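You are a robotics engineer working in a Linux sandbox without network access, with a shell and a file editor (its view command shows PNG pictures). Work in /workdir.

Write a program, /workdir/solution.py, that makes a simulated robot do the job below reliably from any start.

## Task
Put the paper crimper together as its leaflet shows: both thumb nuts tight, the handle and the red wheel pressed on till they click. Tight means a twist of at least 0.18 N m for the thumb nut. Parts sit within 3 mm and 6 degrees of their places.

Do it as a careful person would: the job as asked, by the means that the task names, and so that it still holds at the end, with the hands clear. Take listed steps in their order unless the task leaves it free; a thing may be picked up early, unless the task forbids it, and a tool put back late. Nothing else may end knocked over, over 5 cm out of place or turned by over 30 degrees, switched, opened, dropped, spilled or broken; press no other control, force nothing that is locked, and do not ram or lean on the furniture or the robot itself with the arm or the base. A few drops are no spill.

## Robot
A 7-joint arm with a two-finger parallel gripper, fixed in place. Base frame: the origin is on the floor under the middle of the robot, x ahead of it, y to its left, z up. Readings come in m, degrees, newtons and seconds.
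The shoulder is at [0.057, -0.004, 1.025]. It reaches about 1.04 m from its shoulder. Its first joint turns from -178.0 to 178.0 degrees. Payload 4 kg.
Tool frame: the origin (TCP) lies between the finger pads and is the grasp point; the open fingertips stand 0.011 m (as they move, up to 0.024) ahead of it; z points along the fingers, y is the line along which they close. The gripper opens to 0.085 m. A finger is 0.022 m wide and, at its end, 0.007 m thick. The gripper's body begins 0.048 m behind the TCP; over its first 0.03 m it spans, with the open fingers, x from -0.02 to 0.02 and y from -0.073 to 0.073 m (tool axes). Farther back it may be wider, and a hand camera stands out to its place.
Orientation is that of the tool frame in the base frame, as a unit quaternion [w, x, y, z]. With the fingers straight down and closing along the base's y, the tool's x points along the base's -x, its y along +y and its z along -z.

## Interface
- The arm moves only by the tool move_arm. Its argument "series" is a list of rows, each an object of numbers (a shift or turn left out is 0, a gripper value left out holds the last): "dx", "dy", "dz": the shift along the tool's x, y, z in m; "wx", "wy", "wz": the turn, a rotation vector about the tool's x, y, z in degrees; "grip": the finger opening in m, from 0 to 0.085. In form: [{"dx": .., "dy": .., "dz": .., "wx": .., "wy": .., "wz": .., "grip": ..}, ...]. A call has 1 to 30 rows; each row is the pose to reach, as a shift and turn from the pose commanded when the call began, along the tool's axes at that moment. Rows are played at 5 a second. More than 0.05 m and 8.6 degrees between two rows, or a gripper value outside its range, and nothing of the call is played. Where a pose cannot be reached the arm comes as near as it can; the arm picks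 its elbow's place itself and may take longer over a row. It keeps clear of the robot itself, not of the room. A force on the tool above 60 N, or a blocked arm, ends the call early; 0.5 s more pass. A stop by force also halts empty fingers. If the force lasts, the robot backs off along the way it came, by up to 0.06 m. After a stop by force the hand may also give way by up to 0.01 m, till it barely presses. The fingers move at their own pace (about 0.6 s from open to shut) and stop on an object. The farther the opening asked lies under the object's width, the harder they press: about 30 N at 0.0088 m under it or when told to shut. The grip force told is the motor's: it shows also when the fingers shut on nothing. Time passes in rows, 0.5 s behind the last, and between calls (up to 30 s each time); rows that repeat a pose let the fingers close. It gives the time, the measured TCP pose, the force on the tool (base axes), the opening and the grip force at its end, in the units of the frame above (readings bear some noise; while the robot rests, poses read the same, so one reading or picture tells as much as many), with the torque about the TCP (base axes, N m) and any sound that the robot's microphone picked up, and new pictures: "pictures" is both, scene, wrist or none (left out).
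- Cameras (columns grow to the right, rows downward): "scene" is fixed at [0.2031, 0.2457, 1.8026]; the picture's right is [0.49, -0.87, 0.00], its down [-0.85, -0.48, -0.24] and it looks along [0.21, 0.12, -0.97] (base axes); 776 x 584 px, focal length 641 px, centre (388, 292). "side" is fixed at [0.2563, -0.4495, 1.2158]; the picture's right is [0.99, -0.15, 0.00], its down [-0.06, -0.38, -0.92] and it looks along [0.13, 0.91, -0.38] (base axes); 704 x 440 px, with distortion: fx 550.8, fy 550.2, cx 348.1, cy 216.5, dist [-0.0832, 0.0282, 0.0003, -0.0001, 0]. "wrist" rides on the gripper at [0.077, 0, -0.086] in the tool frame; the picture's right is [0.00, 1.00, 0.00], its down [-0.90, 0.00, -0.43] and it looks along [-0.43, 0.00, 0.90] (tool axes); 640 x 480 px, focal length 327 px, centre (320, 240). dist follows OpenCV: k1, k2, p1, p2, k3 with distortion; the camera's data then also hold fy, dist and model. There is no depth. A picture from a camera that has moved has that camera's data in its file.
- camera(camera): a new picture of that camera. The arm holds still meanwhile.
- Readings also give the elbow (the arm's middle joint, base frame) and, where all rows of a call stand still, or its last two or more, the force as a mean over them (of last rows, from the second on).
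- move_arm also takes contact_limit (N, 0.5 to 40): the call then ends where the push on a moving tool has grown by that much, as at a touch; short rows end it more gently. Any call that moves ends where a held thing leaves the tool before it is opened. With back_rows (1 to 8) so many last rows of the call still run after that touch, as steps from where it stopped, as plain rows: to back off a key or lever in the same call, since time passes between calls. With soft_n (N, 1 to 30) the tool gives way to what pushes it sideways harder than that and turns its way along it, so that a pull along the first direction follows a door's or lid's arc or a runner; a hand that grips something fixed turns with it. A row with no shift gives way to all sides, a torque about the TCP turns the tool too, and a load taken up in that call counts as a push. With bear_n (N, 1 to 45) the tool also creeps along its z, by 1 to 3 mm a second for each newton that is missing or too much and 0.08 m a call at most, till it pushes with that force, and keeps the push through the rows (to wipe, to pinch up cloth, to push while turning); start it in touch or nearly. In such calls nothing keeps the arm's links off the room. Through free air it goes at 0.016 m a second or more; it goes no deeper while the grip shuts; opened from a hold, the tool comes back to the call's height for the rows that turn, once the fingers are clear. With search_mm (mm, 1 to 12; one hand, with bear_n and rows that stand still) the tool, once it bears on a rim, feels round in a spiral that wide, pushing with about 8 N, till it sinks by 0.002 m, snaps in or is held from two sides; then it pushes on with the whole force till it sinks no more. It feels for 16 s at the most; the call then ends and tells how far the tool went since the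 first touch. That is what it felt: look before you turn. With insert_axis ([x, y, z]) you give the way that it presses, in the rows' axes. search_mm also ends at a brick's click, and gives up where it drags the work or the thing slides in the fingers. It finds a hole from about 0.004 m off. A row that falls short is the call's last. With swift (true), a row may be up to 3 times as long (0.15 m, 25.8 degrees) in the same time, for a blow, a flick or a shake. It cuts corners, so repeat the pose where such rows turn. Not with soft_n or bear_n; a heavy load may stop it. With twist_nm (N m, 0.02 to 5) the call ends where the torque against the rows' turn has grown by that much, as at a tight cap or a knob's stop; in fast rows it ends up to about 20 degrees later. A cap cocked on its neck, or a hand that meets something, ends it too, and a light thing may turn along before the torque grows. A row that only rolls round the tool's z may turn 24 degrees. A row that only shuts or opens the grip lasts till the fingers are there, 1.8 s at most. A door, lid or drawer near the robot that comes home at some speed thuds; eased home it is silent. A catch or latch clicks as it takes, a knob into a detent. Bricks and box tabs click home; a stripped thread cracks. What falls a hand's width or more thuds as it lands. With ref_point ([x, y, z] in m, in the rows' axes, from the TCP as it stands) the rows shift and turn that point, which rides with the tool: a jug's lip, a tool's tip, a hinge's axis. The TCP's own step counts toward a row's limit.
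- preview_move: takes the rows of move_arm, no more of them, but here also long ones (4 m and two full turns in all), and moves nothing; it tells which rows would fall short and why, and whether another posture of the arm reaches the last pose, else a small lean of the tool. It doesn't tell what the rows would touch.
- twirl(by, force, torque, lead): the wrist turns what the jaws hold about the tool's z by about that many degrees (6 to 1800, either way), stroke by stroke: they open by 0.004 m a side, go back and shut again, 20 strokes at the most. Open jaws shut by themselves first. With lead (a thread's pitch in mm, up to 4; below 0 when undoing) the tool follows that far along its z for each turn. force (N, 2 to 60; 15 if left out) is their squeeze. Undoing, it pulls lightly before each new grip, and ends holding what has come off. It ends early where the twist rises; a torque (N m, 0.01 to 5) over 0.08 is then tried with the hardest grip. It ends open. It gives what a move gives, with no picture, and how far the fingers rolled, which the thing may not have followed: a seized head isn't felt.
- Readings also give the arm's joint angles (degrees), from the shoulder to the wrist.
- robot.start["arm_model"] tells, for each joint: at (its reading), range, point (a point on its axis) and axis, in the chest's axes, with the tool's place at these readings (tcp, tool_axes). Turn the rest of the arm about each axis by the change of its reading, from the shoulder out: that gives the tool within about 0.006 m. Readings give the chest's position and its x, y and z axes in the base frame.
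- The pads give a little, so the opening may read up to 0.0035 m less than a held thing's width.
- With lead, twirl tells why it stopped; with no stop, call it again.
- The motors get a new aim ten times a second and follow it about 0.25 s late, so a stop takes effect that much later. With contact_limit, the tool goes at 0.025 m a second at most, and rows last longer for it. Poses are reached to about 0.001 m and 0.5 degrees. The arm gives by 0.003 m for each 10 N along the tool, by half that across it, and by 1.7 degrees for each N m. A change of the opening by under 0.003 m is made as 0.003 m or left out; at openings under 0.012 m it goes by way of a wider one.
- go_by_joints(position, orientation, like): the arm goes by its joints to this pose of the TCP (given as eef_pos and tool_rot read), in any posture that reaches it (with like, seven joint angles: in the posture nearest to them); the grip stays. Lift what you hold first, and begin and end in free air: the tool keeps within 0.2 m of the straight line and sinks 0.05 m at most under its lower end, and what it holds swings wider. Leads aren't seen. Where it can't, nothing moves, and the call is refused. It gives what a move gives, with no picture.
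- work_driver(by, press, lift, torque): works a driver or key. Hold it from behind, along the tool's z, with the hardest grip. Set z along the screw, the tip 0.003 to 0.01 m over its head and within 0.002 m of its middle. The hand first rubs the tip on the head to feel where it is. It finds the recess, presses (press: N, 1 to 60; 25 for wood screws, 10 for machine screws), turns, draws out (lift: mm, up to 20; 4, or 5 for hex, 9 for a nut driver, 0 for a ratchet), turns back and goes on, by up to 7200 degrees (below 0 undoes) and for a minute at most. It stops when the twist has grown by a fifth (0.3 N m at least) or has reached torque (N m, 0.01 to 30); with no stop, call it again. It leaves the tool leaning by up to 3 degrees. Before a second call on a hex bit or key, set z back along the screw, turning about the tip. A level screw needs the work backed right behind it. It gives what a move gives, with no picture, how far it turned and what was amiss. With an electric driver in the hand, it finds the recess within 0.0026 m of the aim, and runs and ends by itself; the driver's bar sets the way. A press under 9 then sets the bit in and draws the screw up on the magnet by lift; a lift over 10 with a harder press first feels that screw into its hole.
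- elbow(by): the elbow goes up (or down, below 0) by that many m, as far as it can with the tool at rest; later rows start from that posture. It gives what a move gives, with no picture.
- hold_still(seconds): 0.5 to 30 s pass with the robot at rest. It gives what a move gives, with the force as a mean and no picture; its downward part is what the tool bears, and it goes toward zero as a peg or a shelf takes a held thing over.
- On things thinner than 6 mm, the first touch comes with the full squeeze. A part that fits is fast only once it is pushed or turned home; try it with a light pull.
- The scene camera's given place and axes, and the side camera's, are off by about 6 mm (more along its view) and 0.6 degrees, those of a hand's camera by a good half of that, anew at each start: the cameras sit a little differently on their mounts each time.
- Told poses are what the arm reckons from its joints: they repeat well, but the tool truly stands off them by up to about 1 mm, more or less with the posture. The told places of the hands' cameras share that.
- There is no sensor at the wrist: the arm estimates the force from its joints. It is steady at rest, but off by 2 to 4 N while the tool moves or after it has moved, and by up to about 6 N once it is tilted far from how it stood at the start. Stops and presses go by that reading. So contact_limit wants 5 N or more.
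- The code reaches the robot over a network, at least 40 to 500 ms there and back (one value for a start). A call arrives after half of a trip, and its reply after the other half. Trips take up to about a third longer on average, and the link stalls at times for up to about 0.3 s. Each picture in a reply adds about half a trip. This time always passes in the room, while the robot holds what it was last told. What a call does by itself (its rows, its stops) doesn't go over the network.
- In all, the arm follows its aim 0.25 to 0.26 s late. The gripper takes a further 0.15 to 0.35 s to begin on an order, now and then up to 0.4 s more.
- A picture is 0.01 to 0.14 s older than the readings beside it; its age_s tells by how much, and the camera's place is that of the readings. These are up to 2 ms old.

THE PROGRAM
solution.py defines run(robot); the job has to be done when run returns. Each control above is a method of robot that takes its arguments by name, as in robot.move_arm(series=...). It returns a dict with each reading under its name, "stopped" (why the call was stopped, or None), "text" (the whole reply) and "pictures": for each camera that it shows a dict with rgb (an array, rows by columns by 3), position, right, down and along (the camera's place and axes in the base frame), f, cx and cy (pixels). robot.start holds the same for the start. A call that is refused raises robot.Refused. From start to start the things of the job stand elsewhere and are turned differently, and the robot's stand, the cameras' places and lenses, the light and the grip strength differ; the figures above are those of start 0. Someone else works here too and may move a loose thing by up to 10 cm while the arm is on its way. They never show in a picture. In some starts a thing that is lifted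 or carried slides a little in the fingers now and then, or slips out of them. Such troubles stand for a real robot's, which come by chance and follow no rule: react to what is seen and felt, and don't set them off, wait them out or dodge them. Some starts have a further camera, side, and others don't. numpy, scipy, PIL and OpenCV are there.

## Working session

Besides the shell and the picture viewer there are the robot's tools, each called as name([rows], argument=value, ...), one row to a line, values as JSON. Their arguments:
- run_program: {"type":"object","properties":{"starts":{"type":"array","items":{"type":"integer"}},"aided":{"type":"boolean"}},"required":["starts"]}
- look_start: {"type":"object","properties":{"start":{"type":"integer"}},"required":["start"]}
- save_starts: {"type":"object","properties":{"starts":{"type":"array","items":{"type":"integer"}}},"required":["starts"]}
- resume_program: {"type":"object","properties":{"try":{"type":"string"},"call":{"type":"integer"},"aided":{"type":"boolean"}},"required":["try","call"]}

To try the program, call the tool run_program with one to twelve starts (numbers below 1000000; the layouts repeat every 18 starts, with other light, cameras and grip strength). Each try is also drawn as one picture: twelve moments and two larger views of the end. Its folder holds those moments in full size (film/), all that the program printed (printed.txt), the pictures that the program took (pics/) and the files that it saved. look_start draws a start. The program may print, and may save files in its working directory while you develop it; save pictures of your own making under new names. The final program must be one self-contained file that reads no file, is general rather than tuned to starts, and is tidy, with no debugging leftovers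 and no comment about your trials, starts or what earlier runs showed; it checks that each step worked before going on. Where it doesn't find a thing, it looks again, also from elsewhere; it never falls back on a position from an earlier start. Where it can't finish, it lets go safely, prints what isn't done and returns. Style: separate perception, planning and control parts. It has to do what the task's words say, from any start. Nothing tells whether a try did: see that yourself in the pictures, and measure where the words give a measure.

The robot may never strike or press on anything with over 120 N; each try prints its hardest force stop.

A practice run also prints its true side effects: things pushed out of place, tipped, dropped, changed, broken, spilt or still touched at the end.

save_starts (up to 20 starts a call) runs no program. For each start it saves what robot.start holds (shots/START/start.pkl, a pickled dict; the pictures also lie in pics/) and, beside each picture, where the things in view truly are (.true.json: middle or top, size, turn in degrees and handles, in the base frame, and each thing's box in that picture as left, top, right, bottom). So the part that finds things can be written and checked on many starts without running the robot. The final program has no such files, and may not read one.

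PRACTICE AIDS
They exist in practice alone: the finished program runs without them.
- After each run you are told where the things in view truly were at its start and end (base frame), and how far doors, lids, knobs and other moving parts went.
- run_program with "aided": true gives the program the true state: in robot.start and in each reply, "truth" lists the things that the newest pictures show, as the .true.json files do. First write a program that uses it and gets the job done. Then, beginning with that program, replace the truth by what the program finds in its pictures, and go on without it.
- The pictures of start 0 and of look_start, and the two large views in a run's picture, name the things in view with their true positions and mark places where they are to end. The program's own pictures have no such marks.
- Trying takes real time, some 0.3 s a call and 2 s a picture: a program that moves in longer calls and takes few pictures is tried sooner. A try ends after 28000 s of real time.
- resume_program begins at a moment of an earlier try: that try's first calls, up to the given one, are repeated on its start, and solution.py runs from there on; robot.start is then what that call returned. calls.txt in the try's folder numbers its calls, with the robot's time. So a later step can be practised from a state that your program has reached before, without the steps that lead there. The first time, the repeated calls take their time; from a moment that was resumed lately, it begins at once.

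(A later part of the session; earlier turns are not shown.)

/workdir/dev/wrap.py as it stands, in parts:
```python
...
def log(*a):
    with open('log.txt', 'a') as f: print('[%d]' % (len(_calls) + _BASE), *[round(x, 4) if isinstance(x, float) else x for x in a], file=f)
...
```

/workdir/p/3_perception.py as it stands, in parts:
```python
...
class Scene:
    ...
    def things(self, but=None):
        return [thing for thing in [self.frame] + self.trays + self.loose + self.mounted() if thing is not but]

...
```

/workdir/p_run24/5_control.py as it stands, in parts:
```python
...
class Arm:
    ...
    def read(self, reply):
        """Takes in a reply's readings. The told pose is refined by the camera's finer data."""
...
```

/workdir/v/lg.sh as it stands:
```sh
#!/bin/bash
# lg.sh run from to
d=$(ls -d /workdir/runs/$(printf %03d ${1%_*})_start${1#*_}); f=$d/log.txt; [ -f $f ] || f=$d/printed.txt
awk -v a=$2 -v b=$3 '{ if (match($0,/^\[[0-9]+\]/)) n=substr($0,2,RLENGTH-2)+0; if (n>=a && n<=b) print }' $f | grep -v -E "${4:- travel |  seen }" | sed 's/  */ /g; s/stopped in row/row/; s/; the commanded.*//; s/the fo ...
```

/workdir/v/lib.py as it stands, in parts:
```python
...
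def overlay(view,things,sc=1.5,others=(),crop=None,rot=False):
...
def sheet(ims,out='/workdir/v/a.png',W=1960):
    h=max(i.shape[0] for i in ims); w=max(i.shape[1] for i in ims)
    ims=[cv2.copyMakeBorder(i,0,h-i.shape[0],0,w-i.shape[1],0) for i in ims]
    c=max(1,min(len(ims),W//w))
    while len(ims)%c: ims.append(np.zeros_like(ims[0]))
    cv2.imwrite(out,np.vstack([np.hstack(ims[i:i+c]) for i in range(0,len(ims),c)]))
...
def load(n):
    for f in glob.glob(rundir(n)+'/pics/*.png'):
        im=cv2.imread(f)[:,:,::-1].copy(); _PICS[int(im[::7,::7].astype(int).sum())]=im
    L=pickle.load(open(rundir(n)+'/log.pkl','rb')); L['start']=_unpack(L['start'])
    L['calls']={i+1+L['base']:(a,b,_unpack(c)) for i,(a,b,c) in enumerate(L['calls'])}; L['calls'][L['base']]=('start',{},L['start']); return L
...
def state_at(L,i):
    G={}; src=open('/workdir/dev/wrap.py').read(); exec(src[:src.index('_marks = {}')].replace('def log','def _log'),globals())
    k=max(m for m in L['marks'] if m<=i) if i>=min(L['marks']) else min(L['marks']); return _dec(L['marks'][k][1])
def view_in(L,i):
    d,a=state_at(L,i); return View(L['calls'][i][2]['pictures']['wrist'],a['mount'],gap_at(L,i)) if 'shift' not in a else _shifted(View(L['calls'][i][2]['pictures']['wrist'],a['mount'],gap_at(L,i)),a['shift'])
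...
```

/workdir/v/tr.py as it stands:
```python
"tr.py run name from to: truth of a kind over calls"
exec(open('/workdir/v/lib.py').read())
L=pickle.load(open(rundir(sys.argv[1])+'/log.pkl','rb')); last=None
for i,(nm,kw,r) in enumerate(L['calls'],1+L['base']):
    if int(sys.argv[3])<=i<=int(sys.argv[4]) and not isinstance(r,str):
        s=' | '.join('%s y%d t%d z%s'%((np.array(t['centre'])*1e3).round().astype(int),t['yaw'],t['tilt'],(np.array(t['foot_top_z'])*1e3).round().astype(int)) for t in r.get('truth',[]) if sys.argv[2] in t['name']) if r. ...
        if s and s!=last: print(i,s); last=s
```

```bash
cd /workdir; ls runs/024_start325; for s in 325 330 333; do echo "## $s"; grep -B8 SETBACK runs/024_start$s/log.txt | grep -v -E " travel |=====" | sed 's/  */ /g; s/stopped in row/row/; s/; the commanded.*//' | cut -c1-160 | head -30; done; for f in runs/02[34]*/log.txt; do echo ${f:14:3} $(grep -E "heard" $f | sed 's/.*heard: //' | tr '\n' ' ') "|" $(grep -E " tight " $f | awk '{print $3}') "|" $(grep -c " grope" $f) $(grep " pushed" $f | awk '{print $3}'); done
```

```text
calls.txt
film
film.png
log.pkl
log.txt
pics
printed.txt
solution.py
## 325
[23] load feed table [ 0.81 -0.03 -0.4 ] slide [-0.02 0.05 0.05] [0.04 0.11 0.15] q [0.97 0.94 0.94]
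[23] entered 0.7395 [ 0.73 -0.13 0.19]
[24] seated 0.8784 True [-0.2 -0.82 0.05]
[24] grasp 2.0098 True False lean 14.9853 14.9737 0.014
[25] hover feed table [587.6 332.31 753.25] 0.961 0.0004 0.0893 0
[27] down [-0.21 -0.09 0.34] [ 0.7 0.81 -0. ] 0.0
[27] SETBACK it isn't between the fingers [551.28 366.83 781.91]
--
[118] load thumb nut [-0.19 -0.12 0.22] slide [-0.41 -0.01 -0.27] [-0.06 -0.72 0.01] q [0.8 0.72 0.86]
[118] align [374.66 460.09 739.73] -44.6019 0.8031 [-1.26 -0.23 -0.23] 0.1429 [-0.2 0. 1.1]
[119] load thumb nut [-0.19 -0.12 0.22] slide [-0.45 0.01 -0.2 ] [-0.15 -0.62 0.01] q [0.8 0.72 0.85]
[119] align [374.63 460.14 739.8 ] -44.6004 0.7775 [0.55 0.12 0.05] 0.3962 [0.3 0.8 0.9]
[120] enter -1.2461 [-0.2 0.4 1.9]
[120] entered 0.2539 [-0.28 -0.01 -0. ]
[121] STOP twirl the grip shut on nothing
[121] twirl [307.45 497.49 900.04] 0.0 190.0 [-0.7 1. 2.2]
[121] SETBACK the nut isn't between the fingers [307.45 497.49 900.04]
## 330
[41] enter -1.018 [1.3 0.1 0.1]
[41] entered 0.4616 [-0.02 0.37 -0. ]
[42] seated 0.819 True [-0.83 1.18 1.74]
[42] grasp 1.4217 True False lean 0.0408 0.025 0.0196
[43] hover bearing block [380.37 228.21 754.05] 0.7815 0.0002 1.2214 0
[45] down [ 0.62 0.22 -0.07] [-1.91 -1.06 0. ] 0.0
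[45] SETBACK it isn't between the fingers [380.96 228.43 776.97]
## 333
[72] load bearing block [-0.24 -0.03 0.74] slide [ 0. -0.04 0.11] [ 0.5 1. -0.05] q [0.89 0.89 0.91]
[72] align [481.55 496.18 740.35] -44.9278 0.8405 [ 0.08 0.06 -13.6 ] 0.2539 [-0.4 -1. 0.1]
[73] load bearing block [-0.24 -0.03 0.74] slide [ 0.09 -0.01 -0.03] [ 0.41 0.93 -0.13] q [0.89 0.85 0.85]
[73] align [481.52 496.18 740.45] -45.0102 0.7733 [0.24 0.26 0.3 ] 0.2544 [-0.4 -0.1 -0.7]
[74] enter -1.0974 [ 0.2 0.9 -0.5]
[74] entered 0.2824 [ 0.17 -0.16 -0. ]
[75] seated 0.774 True [-0.31 -0.12 -0.04]
[75] SETBACK it can't be gripped [428.79 548.42 909.61]
312 snap snap | -1.222 -0.7583 | 3
313 snap snap | -0.3444 -0.1037 | 4
314 snap snap | 0.4335 0.9709 | 1
315 snap snap | -0.1261 -0.2224 | 0
316 snap snap | 0.599 0.3739 | 0
317 snap snap | -0.1716 -0.7372 | 3
318 snap snap | 0.4255 -0.0746 | 2
319 snap snap | 0.3678 0.2561 | 1
320 snap snap | -0.1054 0.6542 | 1
321 snap snap | -0.6594 0.3198 | 1
322 snap snap | 0.4714 0.0147 | 0
323 snap snap | 0.6353 0.1049 | 0
324 snap snap | -0.0807 0.7954 | 0 0.4339 3.9958
325 snap snap | 0.3591 -0.0157 | 1
326 snap snap | 0.3283 -0.2149 | 1
327 snap snap | 0.1441 0.1494 | 0
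328 snap snap | 0.4019 0.4144 | 0 0.148
329 snap snap | 1.0331 0.5583 | 0
330 snap snap | 0.4045 -0.1009 | 3
331 snap snap | 0.6599 0.7469 | 0 2.6638
332 snap snap | 0.3596 0.6936 | 0
333 snap snap | -0.0344 0.2078 | 0 1.4159
334 snap snap | 0.9049 0.95 | 0
335 snap snap | 0.5763 0.0745 | 0 0.1874
```

```bash
cd /workdir; v/lg.sh 24_325 120 150 | grep -v ===== | head -40; python3 v/tr.py 24_325 "thumb nut" 112 140; echo; v/lg.sh 24_333 0 8 " travel " | grep block;  v/lg.sh 24_333 75 90 " travel "| grep -v ===== | head -40; cat > /tmp/t.py <<'EOF'
exec(open('/workdir/v/lib.py').read())
L=load('24_333'); d,a=state_at(L,75); sc=d['scene']
v=view_in(L,5); v2=view_in(L,6)
print([(t.kind.name,t.centre*1e3,t.quality) for t in sc.loose+sc.trays])
sheet([overlay(x,sc.loose+sc.trays,1.4,sc.things()) for x in (view_in(L,4),v)])
EOF
python3 /tmp/t.py
```

```text
[120] enter -1.2461 [-0.2 0.4 1.9]
[120] entered 0.2539 [-0.28 -0.01 -0. ]
[121] STOP twirl the grip shut on nothing
[121] twirl [307.45 497.49 900.04] 0.0 190.0 [-0.7 1. 2.2]
[121] SETBACK the nut isn't between the fingers [307.45 497.49 900.04]
[127] frame [373.63 460.52 739.93] -44.6135 mount [ 5.56 0.99 -2.09 1.62 -0.1 4.43] 0.7532
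[127] inspect [147.76 513.82 752.01] 44.1544
[130] flat [147.8 514.19 751.13] -5.0758 [ 0. -0. 1.] 0.8075
[130] grasp 1.4435 True False lean 0.0919 0.0 0.0263
[131] hover thumb nut [147.84 514.41 751.94] 0.8653 0.0008 0.1013 0
[133] down [ 0.15 -0.14 -0.49] [ 0. -0.12 -0.27] 0.8078
[133] both [ 0.08 -0.13 -0.41]
[134] closed 0.0267 30.0 [ 1.2 -1.1 3.3]
[136] load thumb nut [ 0.16 0.02 -0.02] slide [-0.96 -0.15 0.96] [ 0.29 -1.11 -0. ] q [0.84 0.91 0.89]
[136] align [374.91 460.07 739.82] -44.4976 0.8083 [ 0.42 0.04 -15.16] 0.2884 [-0.9 0.3 -0.1]
[137] load thumb nut [ 0.16 0.02 -0.02] slide [-0.88 -0.12 0.89] [ 0.25 -1.09 -0. ] q [0.84 0.9 0.89]
[137] align [374.9 460.07 739.77] -44.5089 0.8131 [ 0.36 -0.58 0.31] 0.3106 [-0.7 -0.3 2. ]
[138] enter 0.3931 [0.6 1.1 4.6]
[138] entered 0.7289 [0.03 0.29 0.39]
[139] twirl [308.89 500.6 889.25] 0.0409 600.0 [-0.4 -0.2 2.1]
[141] twirl [308.49 500.4 883.35] 0.04 600.0 [ 0.3 -1.1 1.6]
[143] twirl [308.79 500.7 881.85] 0.04 600.0 [ 0. -0.4 -0.8]
[145] STOP twirl the twist at the wrist rose to the torque asked for
[145] twirl [308.69 499.9 885.15] 0.0391 383.0 [-0.5 0. 1.2]
[146] tight 0.3591 0.8278
[147] seated 0.7954 True [0.25 0.2 0.89]
[147] grasp 0.0413 True False lean 0.0035 0.1247 0.0263
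[148] hover thumb nut [523.42 86.86 752.06] 0.8184 0.0004 0.0309 0
[150] down [ 0.54 -0.01 -0.05] [ 0.22 -0.05 -0.15] 0.7589
[150] both [-0.1 -0.3 -0.68]
113 [496 164 752] y-155 t0 z[744 760] | [524  86 752] y-127 t0 z[744 760]
115 [497 164 752] y-155 t2 z[744 761] | [524  86 752] y-127 t0 z[744 760]
117 [311 500 898] y-131 t1 z[890 907] | [524  86 752] y-127 t0 z[744 760]
118 [312 500 884] y-130 t1 z[876 893] | [524  86 752] y-127 t0 z[744 760]
119 [310 500 884] y-130 t1 z[876 893] | [524  86 752] y-127 t0 z[744 760]
123 [149 513 752] y140 t0 z[744 760] | [524  86 752] y-127 t0 z[744 760]
136 [309 498 897] y56 t1 z[889 906] | [524  86 752] y-127 t0 z[744 760]
137 [309 499 882] y56 t1 z[873 890] | [524  86 752] y-127 t0 z[744 760]

[7] seen bearing block [628.45 241.62 753.98] 62 [-0. -0. 1.] 0.89
[7] seen bearing block [557. 211.45 754.02] 135 [-0. -0. 1.] 0.83
[7] seen bearing block [518.49 249.83 754.03] 135 [-0. -0. 1.] 0.81
[7] seen bearing block [411.2 859.43 750.03] 66 [-0. -0. 1.] 0.49
[75] seated 0.774 True [-0.31 -0.12 -0.04]
[75] SETBACK it can't be gripped [428.79 548.42 909.61]
[81] frame [480.68 495.16 739.73] -44.8861 mount [-0.18 -2.56 -0.39 5.18 -9.71 1.14] 0.8241
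[81] seen roller tray [248.89 659.89 751.5 ] -29 [0. 0. 1.] 0.64
[81] seen fittings tray [664.51 254.82 746. ] -45 [0. 0. 1.] 0.58
[81] seen turning wheel [727.77 214.03 756.96] 0 [-0. -0. 1.] 0.99
[81] seen thumb nut [665.09 97.3 751.98] 9 [ 0. -0. 1.] 0.95
[81] seen thumb nut [607.78 169.89 751.99] 3 [-0. -0. 1.] 0.93
[81] seen bridge plate [215.09 598.26 760.47] 151 [ 0. -0. 1.] 0.92
[81] seen carrying handle [682.67 165.96 751.09] -17 [-0. 1. -0.] 0.9
[81] seen bearing block [476.13 312.15 749.99] 158 [ 0. -0. 1.] 0.87
[81] inspect [476.13 312.15 749.99] 158.4537
[83] flat [476.54 312.44 749.19] 157.3326 [-0. -0. 1.] 0.7843
[83] askew [477.42 312.06 749.74] 158.0702 [-0.09 0. 1. ] 0.6655
[83] grasp 2.0408 True False lean 0.1304 0.0 0.0196
[84] hover bearing block [476.39 312.18 750.11] 0.9535 0.001 1.1561 0
[86] down [0.12 0.56 0.63] [ 0.23 -0.74 -0.05] 0.8461
[86] both [ 0.45 0.12 -1.24]
[88] closed 0.02 34.7 [0. 0.2 1.4]
[90] load bearing block [-0.22 -0.06 -0.16] slide [-0.33 -0.05 0.47] [0.44 1.82 0.12] q [0.89 0.85 0.89]
[90] align [481.23 495.35 740.15] -45.1375 0.8311 [ 0.75 1.81 -14.51] 0.2006 [-0.7 1.1 -1.1]
[('turning wheel', array([728.39, 214.01, 756.95]), 0.989157837259235), ('thumb nut', array([665.38,  97.3 , 751.99]), 0.9724902778346639), ('thumb nut', array([608.04, 170.07, 752.  ]), 0.9692698378620741), ('carrying handle', array([683.16, 165.92, 751.02]), 0.9467355830540058), ('bridge plate', array([216.15, 598.83, 760.29]), 0.918440942062176), ('roller tray', array([249.81, 661.61, 751.5 ]), 0.4563250672638307), ('fittings tray', array([663.47, 255.02, 746.  ]), 0.6401375187947137)]
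```

View /workdir/v/a.png

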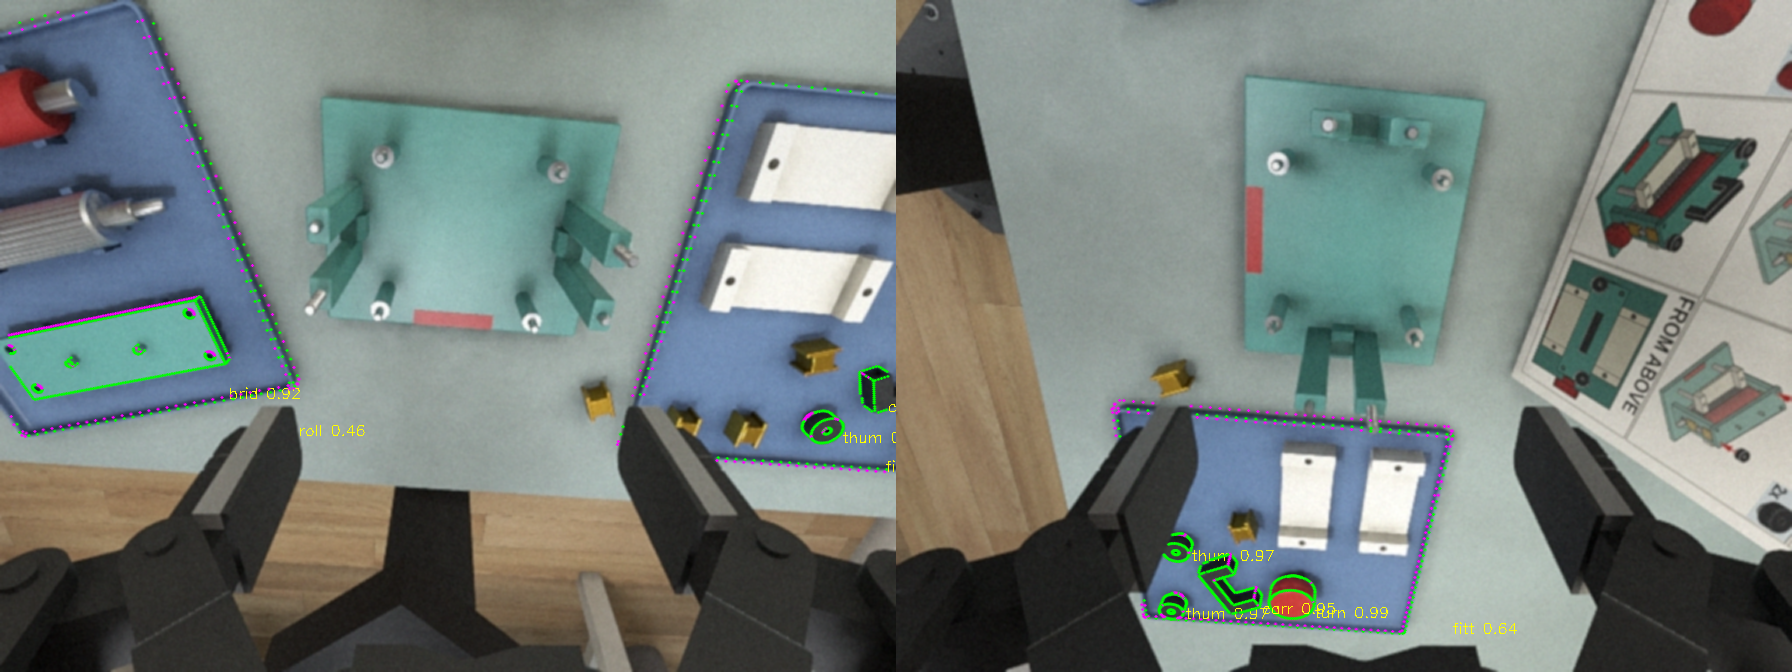

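```bash
cd /workdir; cat > v/t42.py <<'EOF'
import pickle,glob,numpy as np,sys
for d in sorted(glob.glob('/workdir/runs/02[34]_*')):
    L=pickle.load(open(d+'/log.pkl','rb')); C=L['calls']; out=[]
    for i,(n,k,o) in enumerate(C):
        if n=='twirl':
            j=i-1
            while 'eef_pos' not in C[j][2]: j-=1
            first=C[j][2]['opening']<.03
            out.append(('| ' if first else '')+'%.0f>%.0f'%(C[j][2]['eef_pos'][2]*1e3,o['eef_pos'][2]*1e3))
    print(d[-3:],*out)
EOF
python3 v/t42.py; python3 - <<'EOF'
import pickle
L=pickle.load(open('/workdir/runs/024_start325/log.pkl','rb')); print(L['calls'][120][2]['text'][:900])
EOF
```

```text
312 | 887>886 886>883 885>883 886>884 | 895>894 884>883 885>883 885>884
313 | 890>888 885>883 885>885 884>883 | 895>893 885>883 885>884 884>883
314 | 890>888 885>882 886>883 886>885 | 890>888 885>883 885>883 885>883
315 | 888>888 885>883 885>884 885>884 | 891>890 885>884 885>884 885>884
316 | 889>888 886>884 886>884 886>885 | 896>894 885>884 884>882 885>885 885>885
317 | 896>895 886>883 887>886 886>885 | 895>894 885>885 885>883 885>883
318 | 890>889 885>884 885>885 885>884 | 896>895 886>883 885>885 885>884
319 | 890>888 885>883 885>884 885>884 | 895>895 885>884 885>884 886>885
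320 | 886>885 885>883 885>884 885>884 | 888>887 885>884 884>884 886>885
321 | 890>888 885>883 886>884 885>885 | 889>887 885>884 885>881 886>884
322 | 896>896 885>884 886>883 886>885 | 896>895 885>883 886>885 885>885
323 | 890>888 884>882 885>881 885>884 | 890>888 886>884 885>884 885>885
324 | 889>887 885>884 885>882 884>884 | 890>888 885>883 885>882 885>884
325 | 888>900 | 891>889 885>883 884>882 885>885 | 890>888 886>884 886>884 885>885
326 | 889>887 885>883 885>882 886>884 | 890>890 884>883 885>883 885>885
327 | 890>888 884>883 885>885 885>884 | 896>896 885>883 885>884 886>884
328 | 890>888 884>883 885>883 884>884 | 888>888 885>883 885>885 886>885
329 | 889>889 884>884 885>884 884>884 | 890>889 885>884 885>885 885>885
330 | 888>886 885>884 885>884 885>884 | 896>895 885>884 885>884 886>885
331 | 890>887 885>884 884>884 885>885 | 896>895 885>883 885>883 885>885
332 | 889>888 886>883 886>885 885>884 | 890>888 885>884 884>882 885>884
333 | 889>888 885>883 885>882 886>884 | 892>890 885>884 885>884 885>884
334 | 890>889 884>883 885>886 884>883 | 890>889 885>883 886>885 885>884
335 | 890>888 885>884 885>884 885>885 | 896>896 885>884 885>885 885>884
clock: 428.9
eef_pos: [0.3078, 0.4971, 0.9002]
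tool_rot: [0.005, 0.906, 0.424, -0.004]
contact_force: [-0.7, 1.0, 2.2]
mean force: [-0.72, 1.0, 2.2]
ft_torque: [-0.2, -0.15, -0.08]
opening: 0.0
grasp_force: 24.5
joint angles: [71.2, 40.9, 14.3, 75.0, -10.0, 65.9, -5.9]
elbow: [0.154, 0.2602, 1.342]
chest position: [0.0, 0.0, 1.025]
chest axes: [[1.0, 0.0, 0.0], [0.0, 1.0, 0.0], [0.0, 0.0, 1.0]]
fingers rolled: 190.0
strokes: 2
stopped: the grip shut on nothing
```

```bash
cd /workdir; ls; wc p/*; cat dev/final.py
```

```text
dev
p
p_ctx5
p_run10
p_run11
p_run12
p_run20
p_run23
p_run24
p_run7
p_run9
pics
runs
shots
solution.py
src
start0
v
   238   1340  10360 p/1_geometry.py
   232   1832  12851 p/2_kit.py
   701   5190  40865 p/3_perception.py
   383   2711  20312 p/4_planning.py
   148    819   7613 p/5_control.py
   373   2004  19174 p/6_job.py
  2075  13896 111175 total
"final.py: the clean build"
import glob,re,ast
src=''.join(open(f).read() for f in sorted(glob.glob('/workdir/p/[1-9]*.py')))
src=''.join(l for l in src.splitlines(True) if not re.search(r'^\s*(for t in .*: )?(log|checkpoint)\(',l))
ast.parse(src); open('/workdir/solution.py','w').write(src)
print(len(src.splitlines()),'lines; longest',max(map(len,src.splitlines())))
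t=ast.parse(src); import collections
use=collections.Counter([n.id for n in ast.walk(t) if isinstance(n,ast.Name) and isinstance(n.ctx,ast.Load)]+[n.attr for n in ast.walk(t) if isinstance(n,ast.Attribute) and isinstance(n.ctx,ast.Load)])
for n in ast.walk(t):
    if isinstance(n,(ast.FunctionDef,ast.ClassDef)) and not use[n.name] and not n.name.startswith('__') and n.name!='run': print('unused def',n.name)
    if isinstance(n,ast.Attribute) and isinstance(n.ctx,ast.Store) and not use[n.attr]: print('unused attr',n.attr)
    if isinstance(n,ast.FunctionDef):
        ld={m.id for m in ast.walk(n) if isinstance(m,ast.Name) and isinstance(m.ctx,ast.Load)}
        for m in {m.id for m in ast.walk(n) if isinstance(m,ast.Name) and isinstance(m.ctx,ast.Store)}|{a.arg for a in n.args.args}:
            if m not in ld and m not in('_','self'): print('unused local',n.name,m)
for n in t.body:
    if isinstance(n,ast.Assign):
        for m in ast.walk(n):
            if isinstance(m,ast.Name) and isinstance(m.ctx,ast.Store) and not use[m.id]: print('unused global',m.id)
    if isinstance(n,(ast.Import,ast.ImportFrom)):
        for a in n.names:
            if not use[a.asname or a.name]: print('unused import',a.name)
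```

```bash
cd /workdir; cat p/6_job.py
```

```text
# ======================================================================================================================
# The job
# ======================================================================================================================

ATTEMPTS = 10
SURE = 0.68
NUT_TORQUE = 0.3
PRESS_FORCE = 36
OTHER_SPOTS = [(0, -0.08, 0), (0.17, 0.03, 0), (-0.17, 0.03, 0), (0.25, -0.15, 0), (0.42, 0, 0), (-0.35, -0.1, 0)]


class Job:
    def __init__(self, robot):
        self.arm, self.scene, self.troubles = Arm(robot), Scene(), (Setback, robot.Refused)

    # ---- getting about

    def travel(self, goal, gap=None, look=True):
        arm = self.arm
        waypoints = route(arm.tool, arm.roll, goal, Obstacles(self.scene), max(gap or 0, arm.gap), arm.load)
        arm.follow(waypoints[1:], gap, look, stride=0.03 if arm.load else 0.044)
        log("travel", np.array(self.arm.reply["joint angles"]), joint_angles(goal), np.array(self.arm.tool.distance(goal)) * (1e3, 1))

    def straighten_up(self):
        """Brings an arm that stands far to one side or turned over into the posture that the planning reckons with."""
        arm = self.arm
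        if abs(arm.swivel) > 60:
            arm.raise_elbow()
        if abs(arm.swivel) > 60:
            arm.follow([within_reach(arm.tool.shifted(max(LOOKOUT_HEIGHT - arm.tool.p[2], 0.01) * Z))])
            goal = lookout(joint_angles(arm.tool)[0], arm.roll)
            arm.change_posture(goal, joint_angles(goal))

    def look_at(self, target, distance, heading=None):
        """The view of a target from an easy pose, at least so far off; the present view where there is none."""
        for more in (0, 0.04, 0.08):
            pose = viewpoint(target, distance + more, self.arm.roll, Obstacles(self.scene), heading)
            if pose is not None:
                self.travel(pose, FULL_OPENING)
                break
        return self.arm.look()

    def look_round(self, target, distance, angles=(-60, 60)):
        """Views of a target from several sides, beginning with the side that the wrist is turned to."""
        inward = np.degrees(np.arctan2(*(SHOULDER - target)[1::-1]))
        return [self.look_at(target, distance, inward + angle) for angle in np.copysign(1, self.arm.roll) * np.array(angles)]

    def look_at_seat(self, seat):
        return self.look_round((self.scene.frame.pose @ seat.pose).p, 0.22)

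    # ---- finding things

    def sight_frame(self):
        """The frame's rough pose, from the fixed camera or the wrist's, with the arm swung aside if need be."""
        middle = np.array([0.3, 0.1, BENCH])
        for azimuth in (None, -45, 0, 45, 90):
            if azimuth is not None:
                self.travel(lookout(azimuth, self.arm.roll), FULL_OPENING)
            for camera in (self.arm.overhead, self.arm.look):
                pose = find_frame(camera(), middle, 0.7, self.scene.seated)
                if pose:
                    return pose
        raise Setback("the frame wasn't found")

    def survey(self):
        """Measures the frame's pose and the camera's place on the hand, and finds the trays and the loose parts."""
        arm, scene = self.arm, self.scene
        self.straighten_up()
        for lost in (scene.frame is None, True):
            if lost:
                scene.place_frame(self.sight_frame())
            views = self.look_round(scene.frame.centre, 0.27, (-90, 0, 90))
            spots = sorted(scene.tray_spots(), key=lambda spot: np.linalg.norm(spot - arm.tool.p))
            views += [self.look_at(spot, 0.36) for spot in spots]
            pose, mount, quality = measure_frame(scene.frame.pose, arm.mount, views, scene.seated)
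            log("frame", pose.p * 1e3, pose.yaw, "mount", mount.offset_from(CAMERA_MOUNT) * 1e3, quality)
            if quality > 0.6:
                arm.mount = mount
                scene.place_frame(pose)
                scene.restock([*zip(views[3:], spots), *((view, pose.p) for view in views[:3])])
                for t in self.scene.trays + self.scene.loose: log("  seen", t.kind.name, t.centre * 1e3, round(t.pose.yaw), t.pose.R[2], round(t.quality, 2))
                return
        raise Setback("the frame's pose stays unsure")

    def inspect(self, kind, place, yaw):
        log("inspect", place * 1e3, yaw)
        if self.scene.missing(kind, SURE):
            self.scene.identify(kind, self.look_round(place, 0.15 + kind.shape.radius), place, yaw)

    def hunt(self, kind, first):
        """Searches for the missing parts of a kind wherever and however they may lie, beginning at a first place."""
        scene, inspected = self.scene, []
        for spot in [first, *(scene.frame.pose @ OTHER_SPOTS), *scene.tray_spots()]:
            if not scene.missing(kind, SURE):
                break
            spot = np.r_[spot[:2], BENCH + 0.02]
            for place, yaw in scene.strays(kind, self.look_round(spot, 0.3), spot):
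                if all(np.linalg.norm(place - other) > 0.015 for other in inspected):
                    inspected.append(place)
                    self.inspect(kind, place, yaw)

    def take_stock(self, seat):
        """Looks at everything anew after a setback; a seat's parts that aren't where they lay are searched for."""
        scene, kind, here = self.scene, seat.kind, self.arm.tool.p
        before = [thing.pose for thing in scene.loose if thing.kind is kind]
        self.free_hand()
        self.survey()
        moved = [t for t in scene.loose if t.kind is kind and all(kind.misfit(t.pose, pose) > 8 * MM for pose in before)]
        scene.loose = [thing for thing in scene.loose if thing not in moved]
        for thing in scene.loose:
            thing.quality = max(thing.quality, SURE * (thing.kind is kind))
        for thing in moved:
            self.inspect(kind, thing.centre, thing.pose.yaw)
        if scene.missing(kind, SURE):
            thing = scene.at_seat(seat, self.look_at_seat(seat))
            log("guide", thing.quality, (thing.pose.p - (scene.frame.pose @ seat.pose).p) * 1e3)
            if thing.quality > 0.55 and scene.is_new(thing):
                scene.note(thing)
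        self.hunt(kind, here)

    # ---- picking up

    def choose(self, seat):
        """The loose part that is easiest to bring to a seat, and the grasp for it. One that lies askew goes first."""
        things = [thing for thing in self.scene.loose if thing.kind is seat.kind]
        for regrips in (False, True):
            plans = [(plan_move(self.scene, thing, seat, regrips or bool(thing.views)), thing) for thing in things]
            costs = [grasp.cost + 3 * np.linalg.norm(thing.centre - self.arm.tool.p) - 20 * bool(thing.views)
                     + 5 * ramp(-thing.quality, -0.7, -0.45) if grasp else np.inf for grasp, thing in plans]
            if min(costs, default=np.inf) < (np.inf if regrips else 2.4 * REGRIP_COST):
                return plans[np.argmin(costs)]
        self.scene.loose = [thing for thing in self.scene.loose if thing not in things]
        self.scene.doubted += things
        raise Setback("it can't be gripped" if things else "it wasn't found")

    def fetch(self, seat):
        """Takes up a part for a seat, once two looks agree on how it lies."""
        for _ in range(4):
            grasp, thing = self.choose(seat)
            log("grasp", grasp.cost, grasp.direct, grasp.guided, "lean", lean(grasp.source @ grasp.hand), lean(grasp.target @ grasp.hand), grasp.grip.width)
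            self.travel(hover_pose(grasp, thing.kind, Obstacles(self.scene)), grasp.gap)
            thing = self.scene.confirm(thing, self.arm.look())
            if thing is None:
                raise Setback("it isn't where it was")
            pose = thing.kind.nearest_twin(thing.pose, grasp.source)
            shift, twist = pose.distance(grasp.source)
            log("hover", thing.kind.name, thing.centre * 1e3, thing.quality, shift, twist, len(thing.views))
            if shift < 6 * MM and twist < 8:
                grasp.source = pose
                return self.pick(thing, grasp)
        raise Setback("its pose stays unsure")

    def reach_for(self, thing, grasp):
        """Lowers the open fingers round a part, and measures it once more from there."""
        arm, kind, above, others = self.arm, thing.kind, self.arm.look(), self.scene.things()
        goal = grasp.source @ grasp.hand
        heights = (arm.tool.p[2] - goal.p[2]) * Z, grasp.back
        arm.follow([within_reach(goal.shifted(up)) for up in heights], stride=0.02)
        arm.feel([(goal, 0.025)], 10, look=True)
        if arm.tool.distance(goal)[0] > 4 * MM:
            raise Setback("the fingers met something")
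        pose = fit(kind.shape, grasp.source, [arm.look()], LYING, others, (8, 5, 3, 2))
        log("down", (arm.tool.p - goal.p) * 1e3, (pose.p - grasp.source.p) * 1e3, rate(kind, pose, arm.look(), others))
        if not Outline(kind.shape, pose, arm.look(), others).scant and rate(kind, pose, arm.look(), others) < 0.35:
            raise Setback("it isn't between the fingers")
        if kind.misfit(pose, grasp.source) < 3 * MM:
            tilt = 2 if thing.views else 0.15
            pose = fit(kind.shape, pose, [above, arm.look()], stiffness((5, 5, 1.5), (tilt, tilt, 5)), others, (3, 2, 2))
        log("both", (pose.p - grasp.source.p) * 1e3)
        thing.pose = grasp.source = kind.nearest_twin(pose, grasp.source)
        goal = grasp.source @ grasp.hand
        if np.greater(arm.tool.distance(goal), (1.3 * MM, 2)).any():
            arm.feel([(goal, 0.015)], 10)

    def pick(self, thing, grasp):
        """Grips a part and lifts it, unless it is to go on into its seat from where it is."""
        arm = self.arm
        self.scene.loose.remove(thing)
        self.scene.gripped.append(grasp.source @ grasp.hand)
        self.reach_for(thing, grasp)
        arm.grip(grasp.grip.width - 12 * MM, look=True)
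        log("closed", arm.gap, arm.reply["grasp_force"], arm.force)
        if not -3.5 * MM < arm.gap - grasp.grip.width < 1.8 * MM:
            arm.grip(grasp.gap)
            raise Setback("the grip missed it or caught something else too")
        arm.load = Load(thing, grasp, arm.gap, arm.look(), self.scene.things())
        if not grasp.guided:
            self.draw_out(grasp.back, 0.025, 20)

    def draw_out(self, by, speed, limit):
        """Draws the load clear with a light pull; one that doesn't come is let go."""
        if self.arm.feel([(within_reach(self.arm.tool.shifted(by)), speed)], limit):
            self.arm.let_go(np.zeros(3))
            raise Setback("it is caught on something")
        self.arm.fastened = False

    def set_down(self, goal, flat=None):
        """Lays the held part down, with the tool at a pose or as near above it as the part lets it come. A part that
        is propped on its end there is then lowered to a flat pose."""
        arm, load = self.arm, self.arm.load
        self.travel(goal.shifted(0.03 * Z), look=False)
        arm.feel([(goal.shifted(-1.5 * MM * Z), 0.015)], 8)
        if flat:
            log("propped", arm.tool.p * 1e3, arm.force)
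            arm.feel([(pose, 0.025) for pose in laying_over(arm.tool, load)], 25, look=True)
            log("laid", arm.tool.p * 1e3, arm.force, lean(arm.tool))
        self.scene.note(Thing(load.kind, flat or arm.tool @ load.pose))
        arm.let_go(0.05 * Z)

    # ---- putting in

    def way(self, seat):
        return self.scene.frame.pose.R @ seat.way

    def tool_for(self, seat, back):
        """The tool's pose that holds the load so far back from its seat."""
        load = self.arm.load
        target = seat.kind.nearest_twin(self.scene.aim() @ seat.pose, load.grasp.target)
        return target.shifted(-back * self.way(seat)) @ load.pose.inv()

    def remaining(self, seat):
        return float((self.tool_for(seat, 0).p - self.arm.tool.p) @ self.way(seat))

    def align(self, seat):
        """Brings the load just before its seat, by the camera's sight of both."""
        arm = self.arm
        for _ in range(4):
            if not arm.load.track(arm.look(), self.scene.things()):
                raise Setback("it has slid too far in the fingers")
            quality = self.scene.track_frame(arm.look(), [Thing(seat.kind, arm.tool @ arm.load.pose)])
            goal = self.tool_for(seat, seat.travel + 5 * MM)
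            log("align", self.scene.frame.pose.p * 1e3, self.scene.frame.pose.yaw, quality, (goal.p - arm.tool.p) * 1e3, goal.distance(arm.tool)[1], arm.force)
            if 0 < quality < 0.35:
                raise Setback("the frame isn't where it was")
            if np.less(goal.distance(arm.tool), (1.3 * MM, 1)).all():
                break
            arm.follow([goal], look=True, stride=0.008)

    def enter(self, seat):
        """Slides the load in as far as it goes freely, feeling for the opening where it is stopped near the mouth.
        Tells whether it got there, and straight."""
        arm, mouth = self.arm, seat.travel - 4 * MM
        free = seat.snug + (0 if arm.load.grasp.guided else seat.short)
        legs = [(seat.travel + 5 * MM, 0.003), (mouth, 0.01), (min(free + 5 * MM, mouth), 0.024), (free - MM, 0.012)]
        arm.feel([(self.tool_for(seat, back), speed) for back, speed in legs if back < self.remaining(seat) + 2 * MM],
                 9, look=seat.kind.long)
        log("enter", (self.remaining(seat) - free) * 1e3, arm.force)
        if self.remaining(seat) > max(free + 3 * MM, seat.travel - 0.016):
            arm.grope(self.way(seat))
        elif self.remaining(seat) > free + 3 * MM:
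            arm.feel([(self.tool_for(seat, free - MM), 0.012)], 14)
            log("pushed", (self.remaining(seat) - free) * 1e3, arm.force)
        if seat.kind.long:
            arm.load.track(arm.look(), self.scene.things())
        goal = self.tool_for(seat, np.clip(self.remaining(seat), 0, free))
        misfit = seat.kind.misfit(arm.tool @ arm.load.pose, goal @ arm.load.pose)
        log("entered", misfit * 1e3, (arm.tool.p - goal.p) * 1e3)
        return misfit < 4.5 * MM and (seat.kind.long or self.remaining(seat) < free + 3 * MM)

    def press_on(self, seat):
        """Presses the load home; tells whether it clicked or else holds against a light pull."""
        arm, way = self.arm, self.way(seat)
        if not arm.fastened:
            arm.press(way, seat.snug + 6 * MM, PRESS_FORCE)
        arm.fastened = arm.fastened or arm.feel([(arm.tool.shifted(-8 * MM * way), 0.01)], 10)
        return arm.fastened

    def screw_down(self, seat):
        """Screws the nut on till it is tight; where it gets tight too high up, it is eased back and run on again."""
        arm, place = self.arm, (self.scene.frame.pose @ seat.pose).p
        stance = np.r_[arm.tool.p[:2], place[2] + fingertip(arm.gap) + 5.5 * MM]
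        arm.load = None
        for _ in range(12):
            if arm.twirl(600, NUT_TORQUE):
                nut = self.scene.at_seat(seat, [arm.look()])
                log("tight", (nut.pose.p[2] - place[2]) * 1e3, nut.quality)
                arm.fastened = nut.pose.p[2] - place[2] < 3 * MM or nut.quality < 0.5
                if arm.fastened:
                    return
                arm.twirl(-360, 2 * NUT_TORQUE)
            arm.feel([(Pose(stance, arm.tool.R), 0.01)], 8)
        raise Setback("it doesn't get tight")

    def insert(self, seat):
        if not self.arm.load.grasp.guided:
            self.travel(self.tool_for(seat, seat.travel + 0.02))
        for _ in range(3):
            if self.remaining(seat) > seat.travel:
                self.align(seat)
            if self.enter(seat):
                if seat.kind is NUT:
                    return self.screw_down(seat)
                if not seat.snug or self.press_on(seat):
                    return None
            self.draw_out((self.remaining(seat) - seat.travel - 0.012) * self.way(seat), 0.015, 12)
        raise Setback("it doesn't go in")

    def sits_right(self, seat, views):
        self.scene.track_frame(views[-1], [Thing(seat.kind, self.scene.frame.pose @ seat.pose)])
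        thing = self.scene.at_seat(seat, views)
        log("seated", thing.quality, self.scene.is_home(seat, thing), (thing.pose.p - (self.scene.frame.pose @ seat.pose).p) * 1e3)
        return thing.quality > 0.4 and self.scene.is_home(seat, thing)

    # ---- the whole

    def mount(self, seat):
        """Brings a part to its seat, with new grips on the way where it needs them, and sees that it sits right."""
        arm, scene = self.arm, self.scene
        for thing in scene.loose:
            if scene.is_home(seat, thing) and (arm.fastened or not seat.snug):
                return scene.loose.remove(thing)
        for _ in range(4):
            self.fetch(seat)
            checkpoint(self, seat.name + " held")
            if arm.load.grasp.direct:
                break
            self.set_down(arm.load.grasp.target @ arm.load.pose.inv(), arm.load.grasp.flat)
        else:
            raise Setback("it can't be turned the right way")
        self.insert(seat)
        arm.let_go(-(min(seat.travel, 0.02) + 0.025) * self.way(seat), look=True)
        if seat.snug and not arm.fastened:
            raise Setback("it has come loose again")
        if not (self.sits_right(seat, [arm.look()]) or self.sits_right(seat, self.look_at_seat(seat))):
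            raise Setback("it doesn't sit right")

    def free_hand(self):
        """Puts back what the hand still holds, if that came from a tray and is free, and lifts the hand."""
        arm = self.arm
        if arm.holding() and not arm.load.grasp.guided:
            self.draw_out(0.02 * Z, 0.025, 15)
            self.set_down(arm.load.grasp.source @ arm.load.grasp.hand)
        else:
            arm.let_go(0.05 * Z)

    def fill(self, seat):
        """Mounts a seat's part, taking stock after each setback; tells whether it is done."""
        self.arm.fastened = False
        for attempt in range(ATTEMPTS):
            try:
                if attempt:
                    self.take_stock(seat)
                elif self.scene.frame is None:
                    self.survey()
                checkpoint(self, seat.name)
                self.mount(seat)
                return True
            except self.troubles as trouble:
                print(f"{seat.name}: {trouble}")
                log("SETBACK", trouble, self.arm.tool.p * 1e3)
                checkpoint(self, seat.name + " setback")
        return False

    def withdraw(self):
        """Ends with the hand empty and clear of the work."""
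        try:
            self.free_hand()
            if self.scene.frame:
                self.look_at(self.scene.frame.centre, 0.3)
        except self.troubles:
            self.arm.let_go(0.05 * Z)

    def work(self):
        for seat in itertools.takewhile(self.fill, SEATS[len(self.scene.seated):]):
            self.scene.seated.append(seat)
        self.withdraw()
        left = [seat.name for seat in SEATS if seat not in self.scene.seated]
        print("Not mounted: " + ", ".join(left) if left else "The crimper is put together.")


def run(robot):
    Job(robot).work()
```

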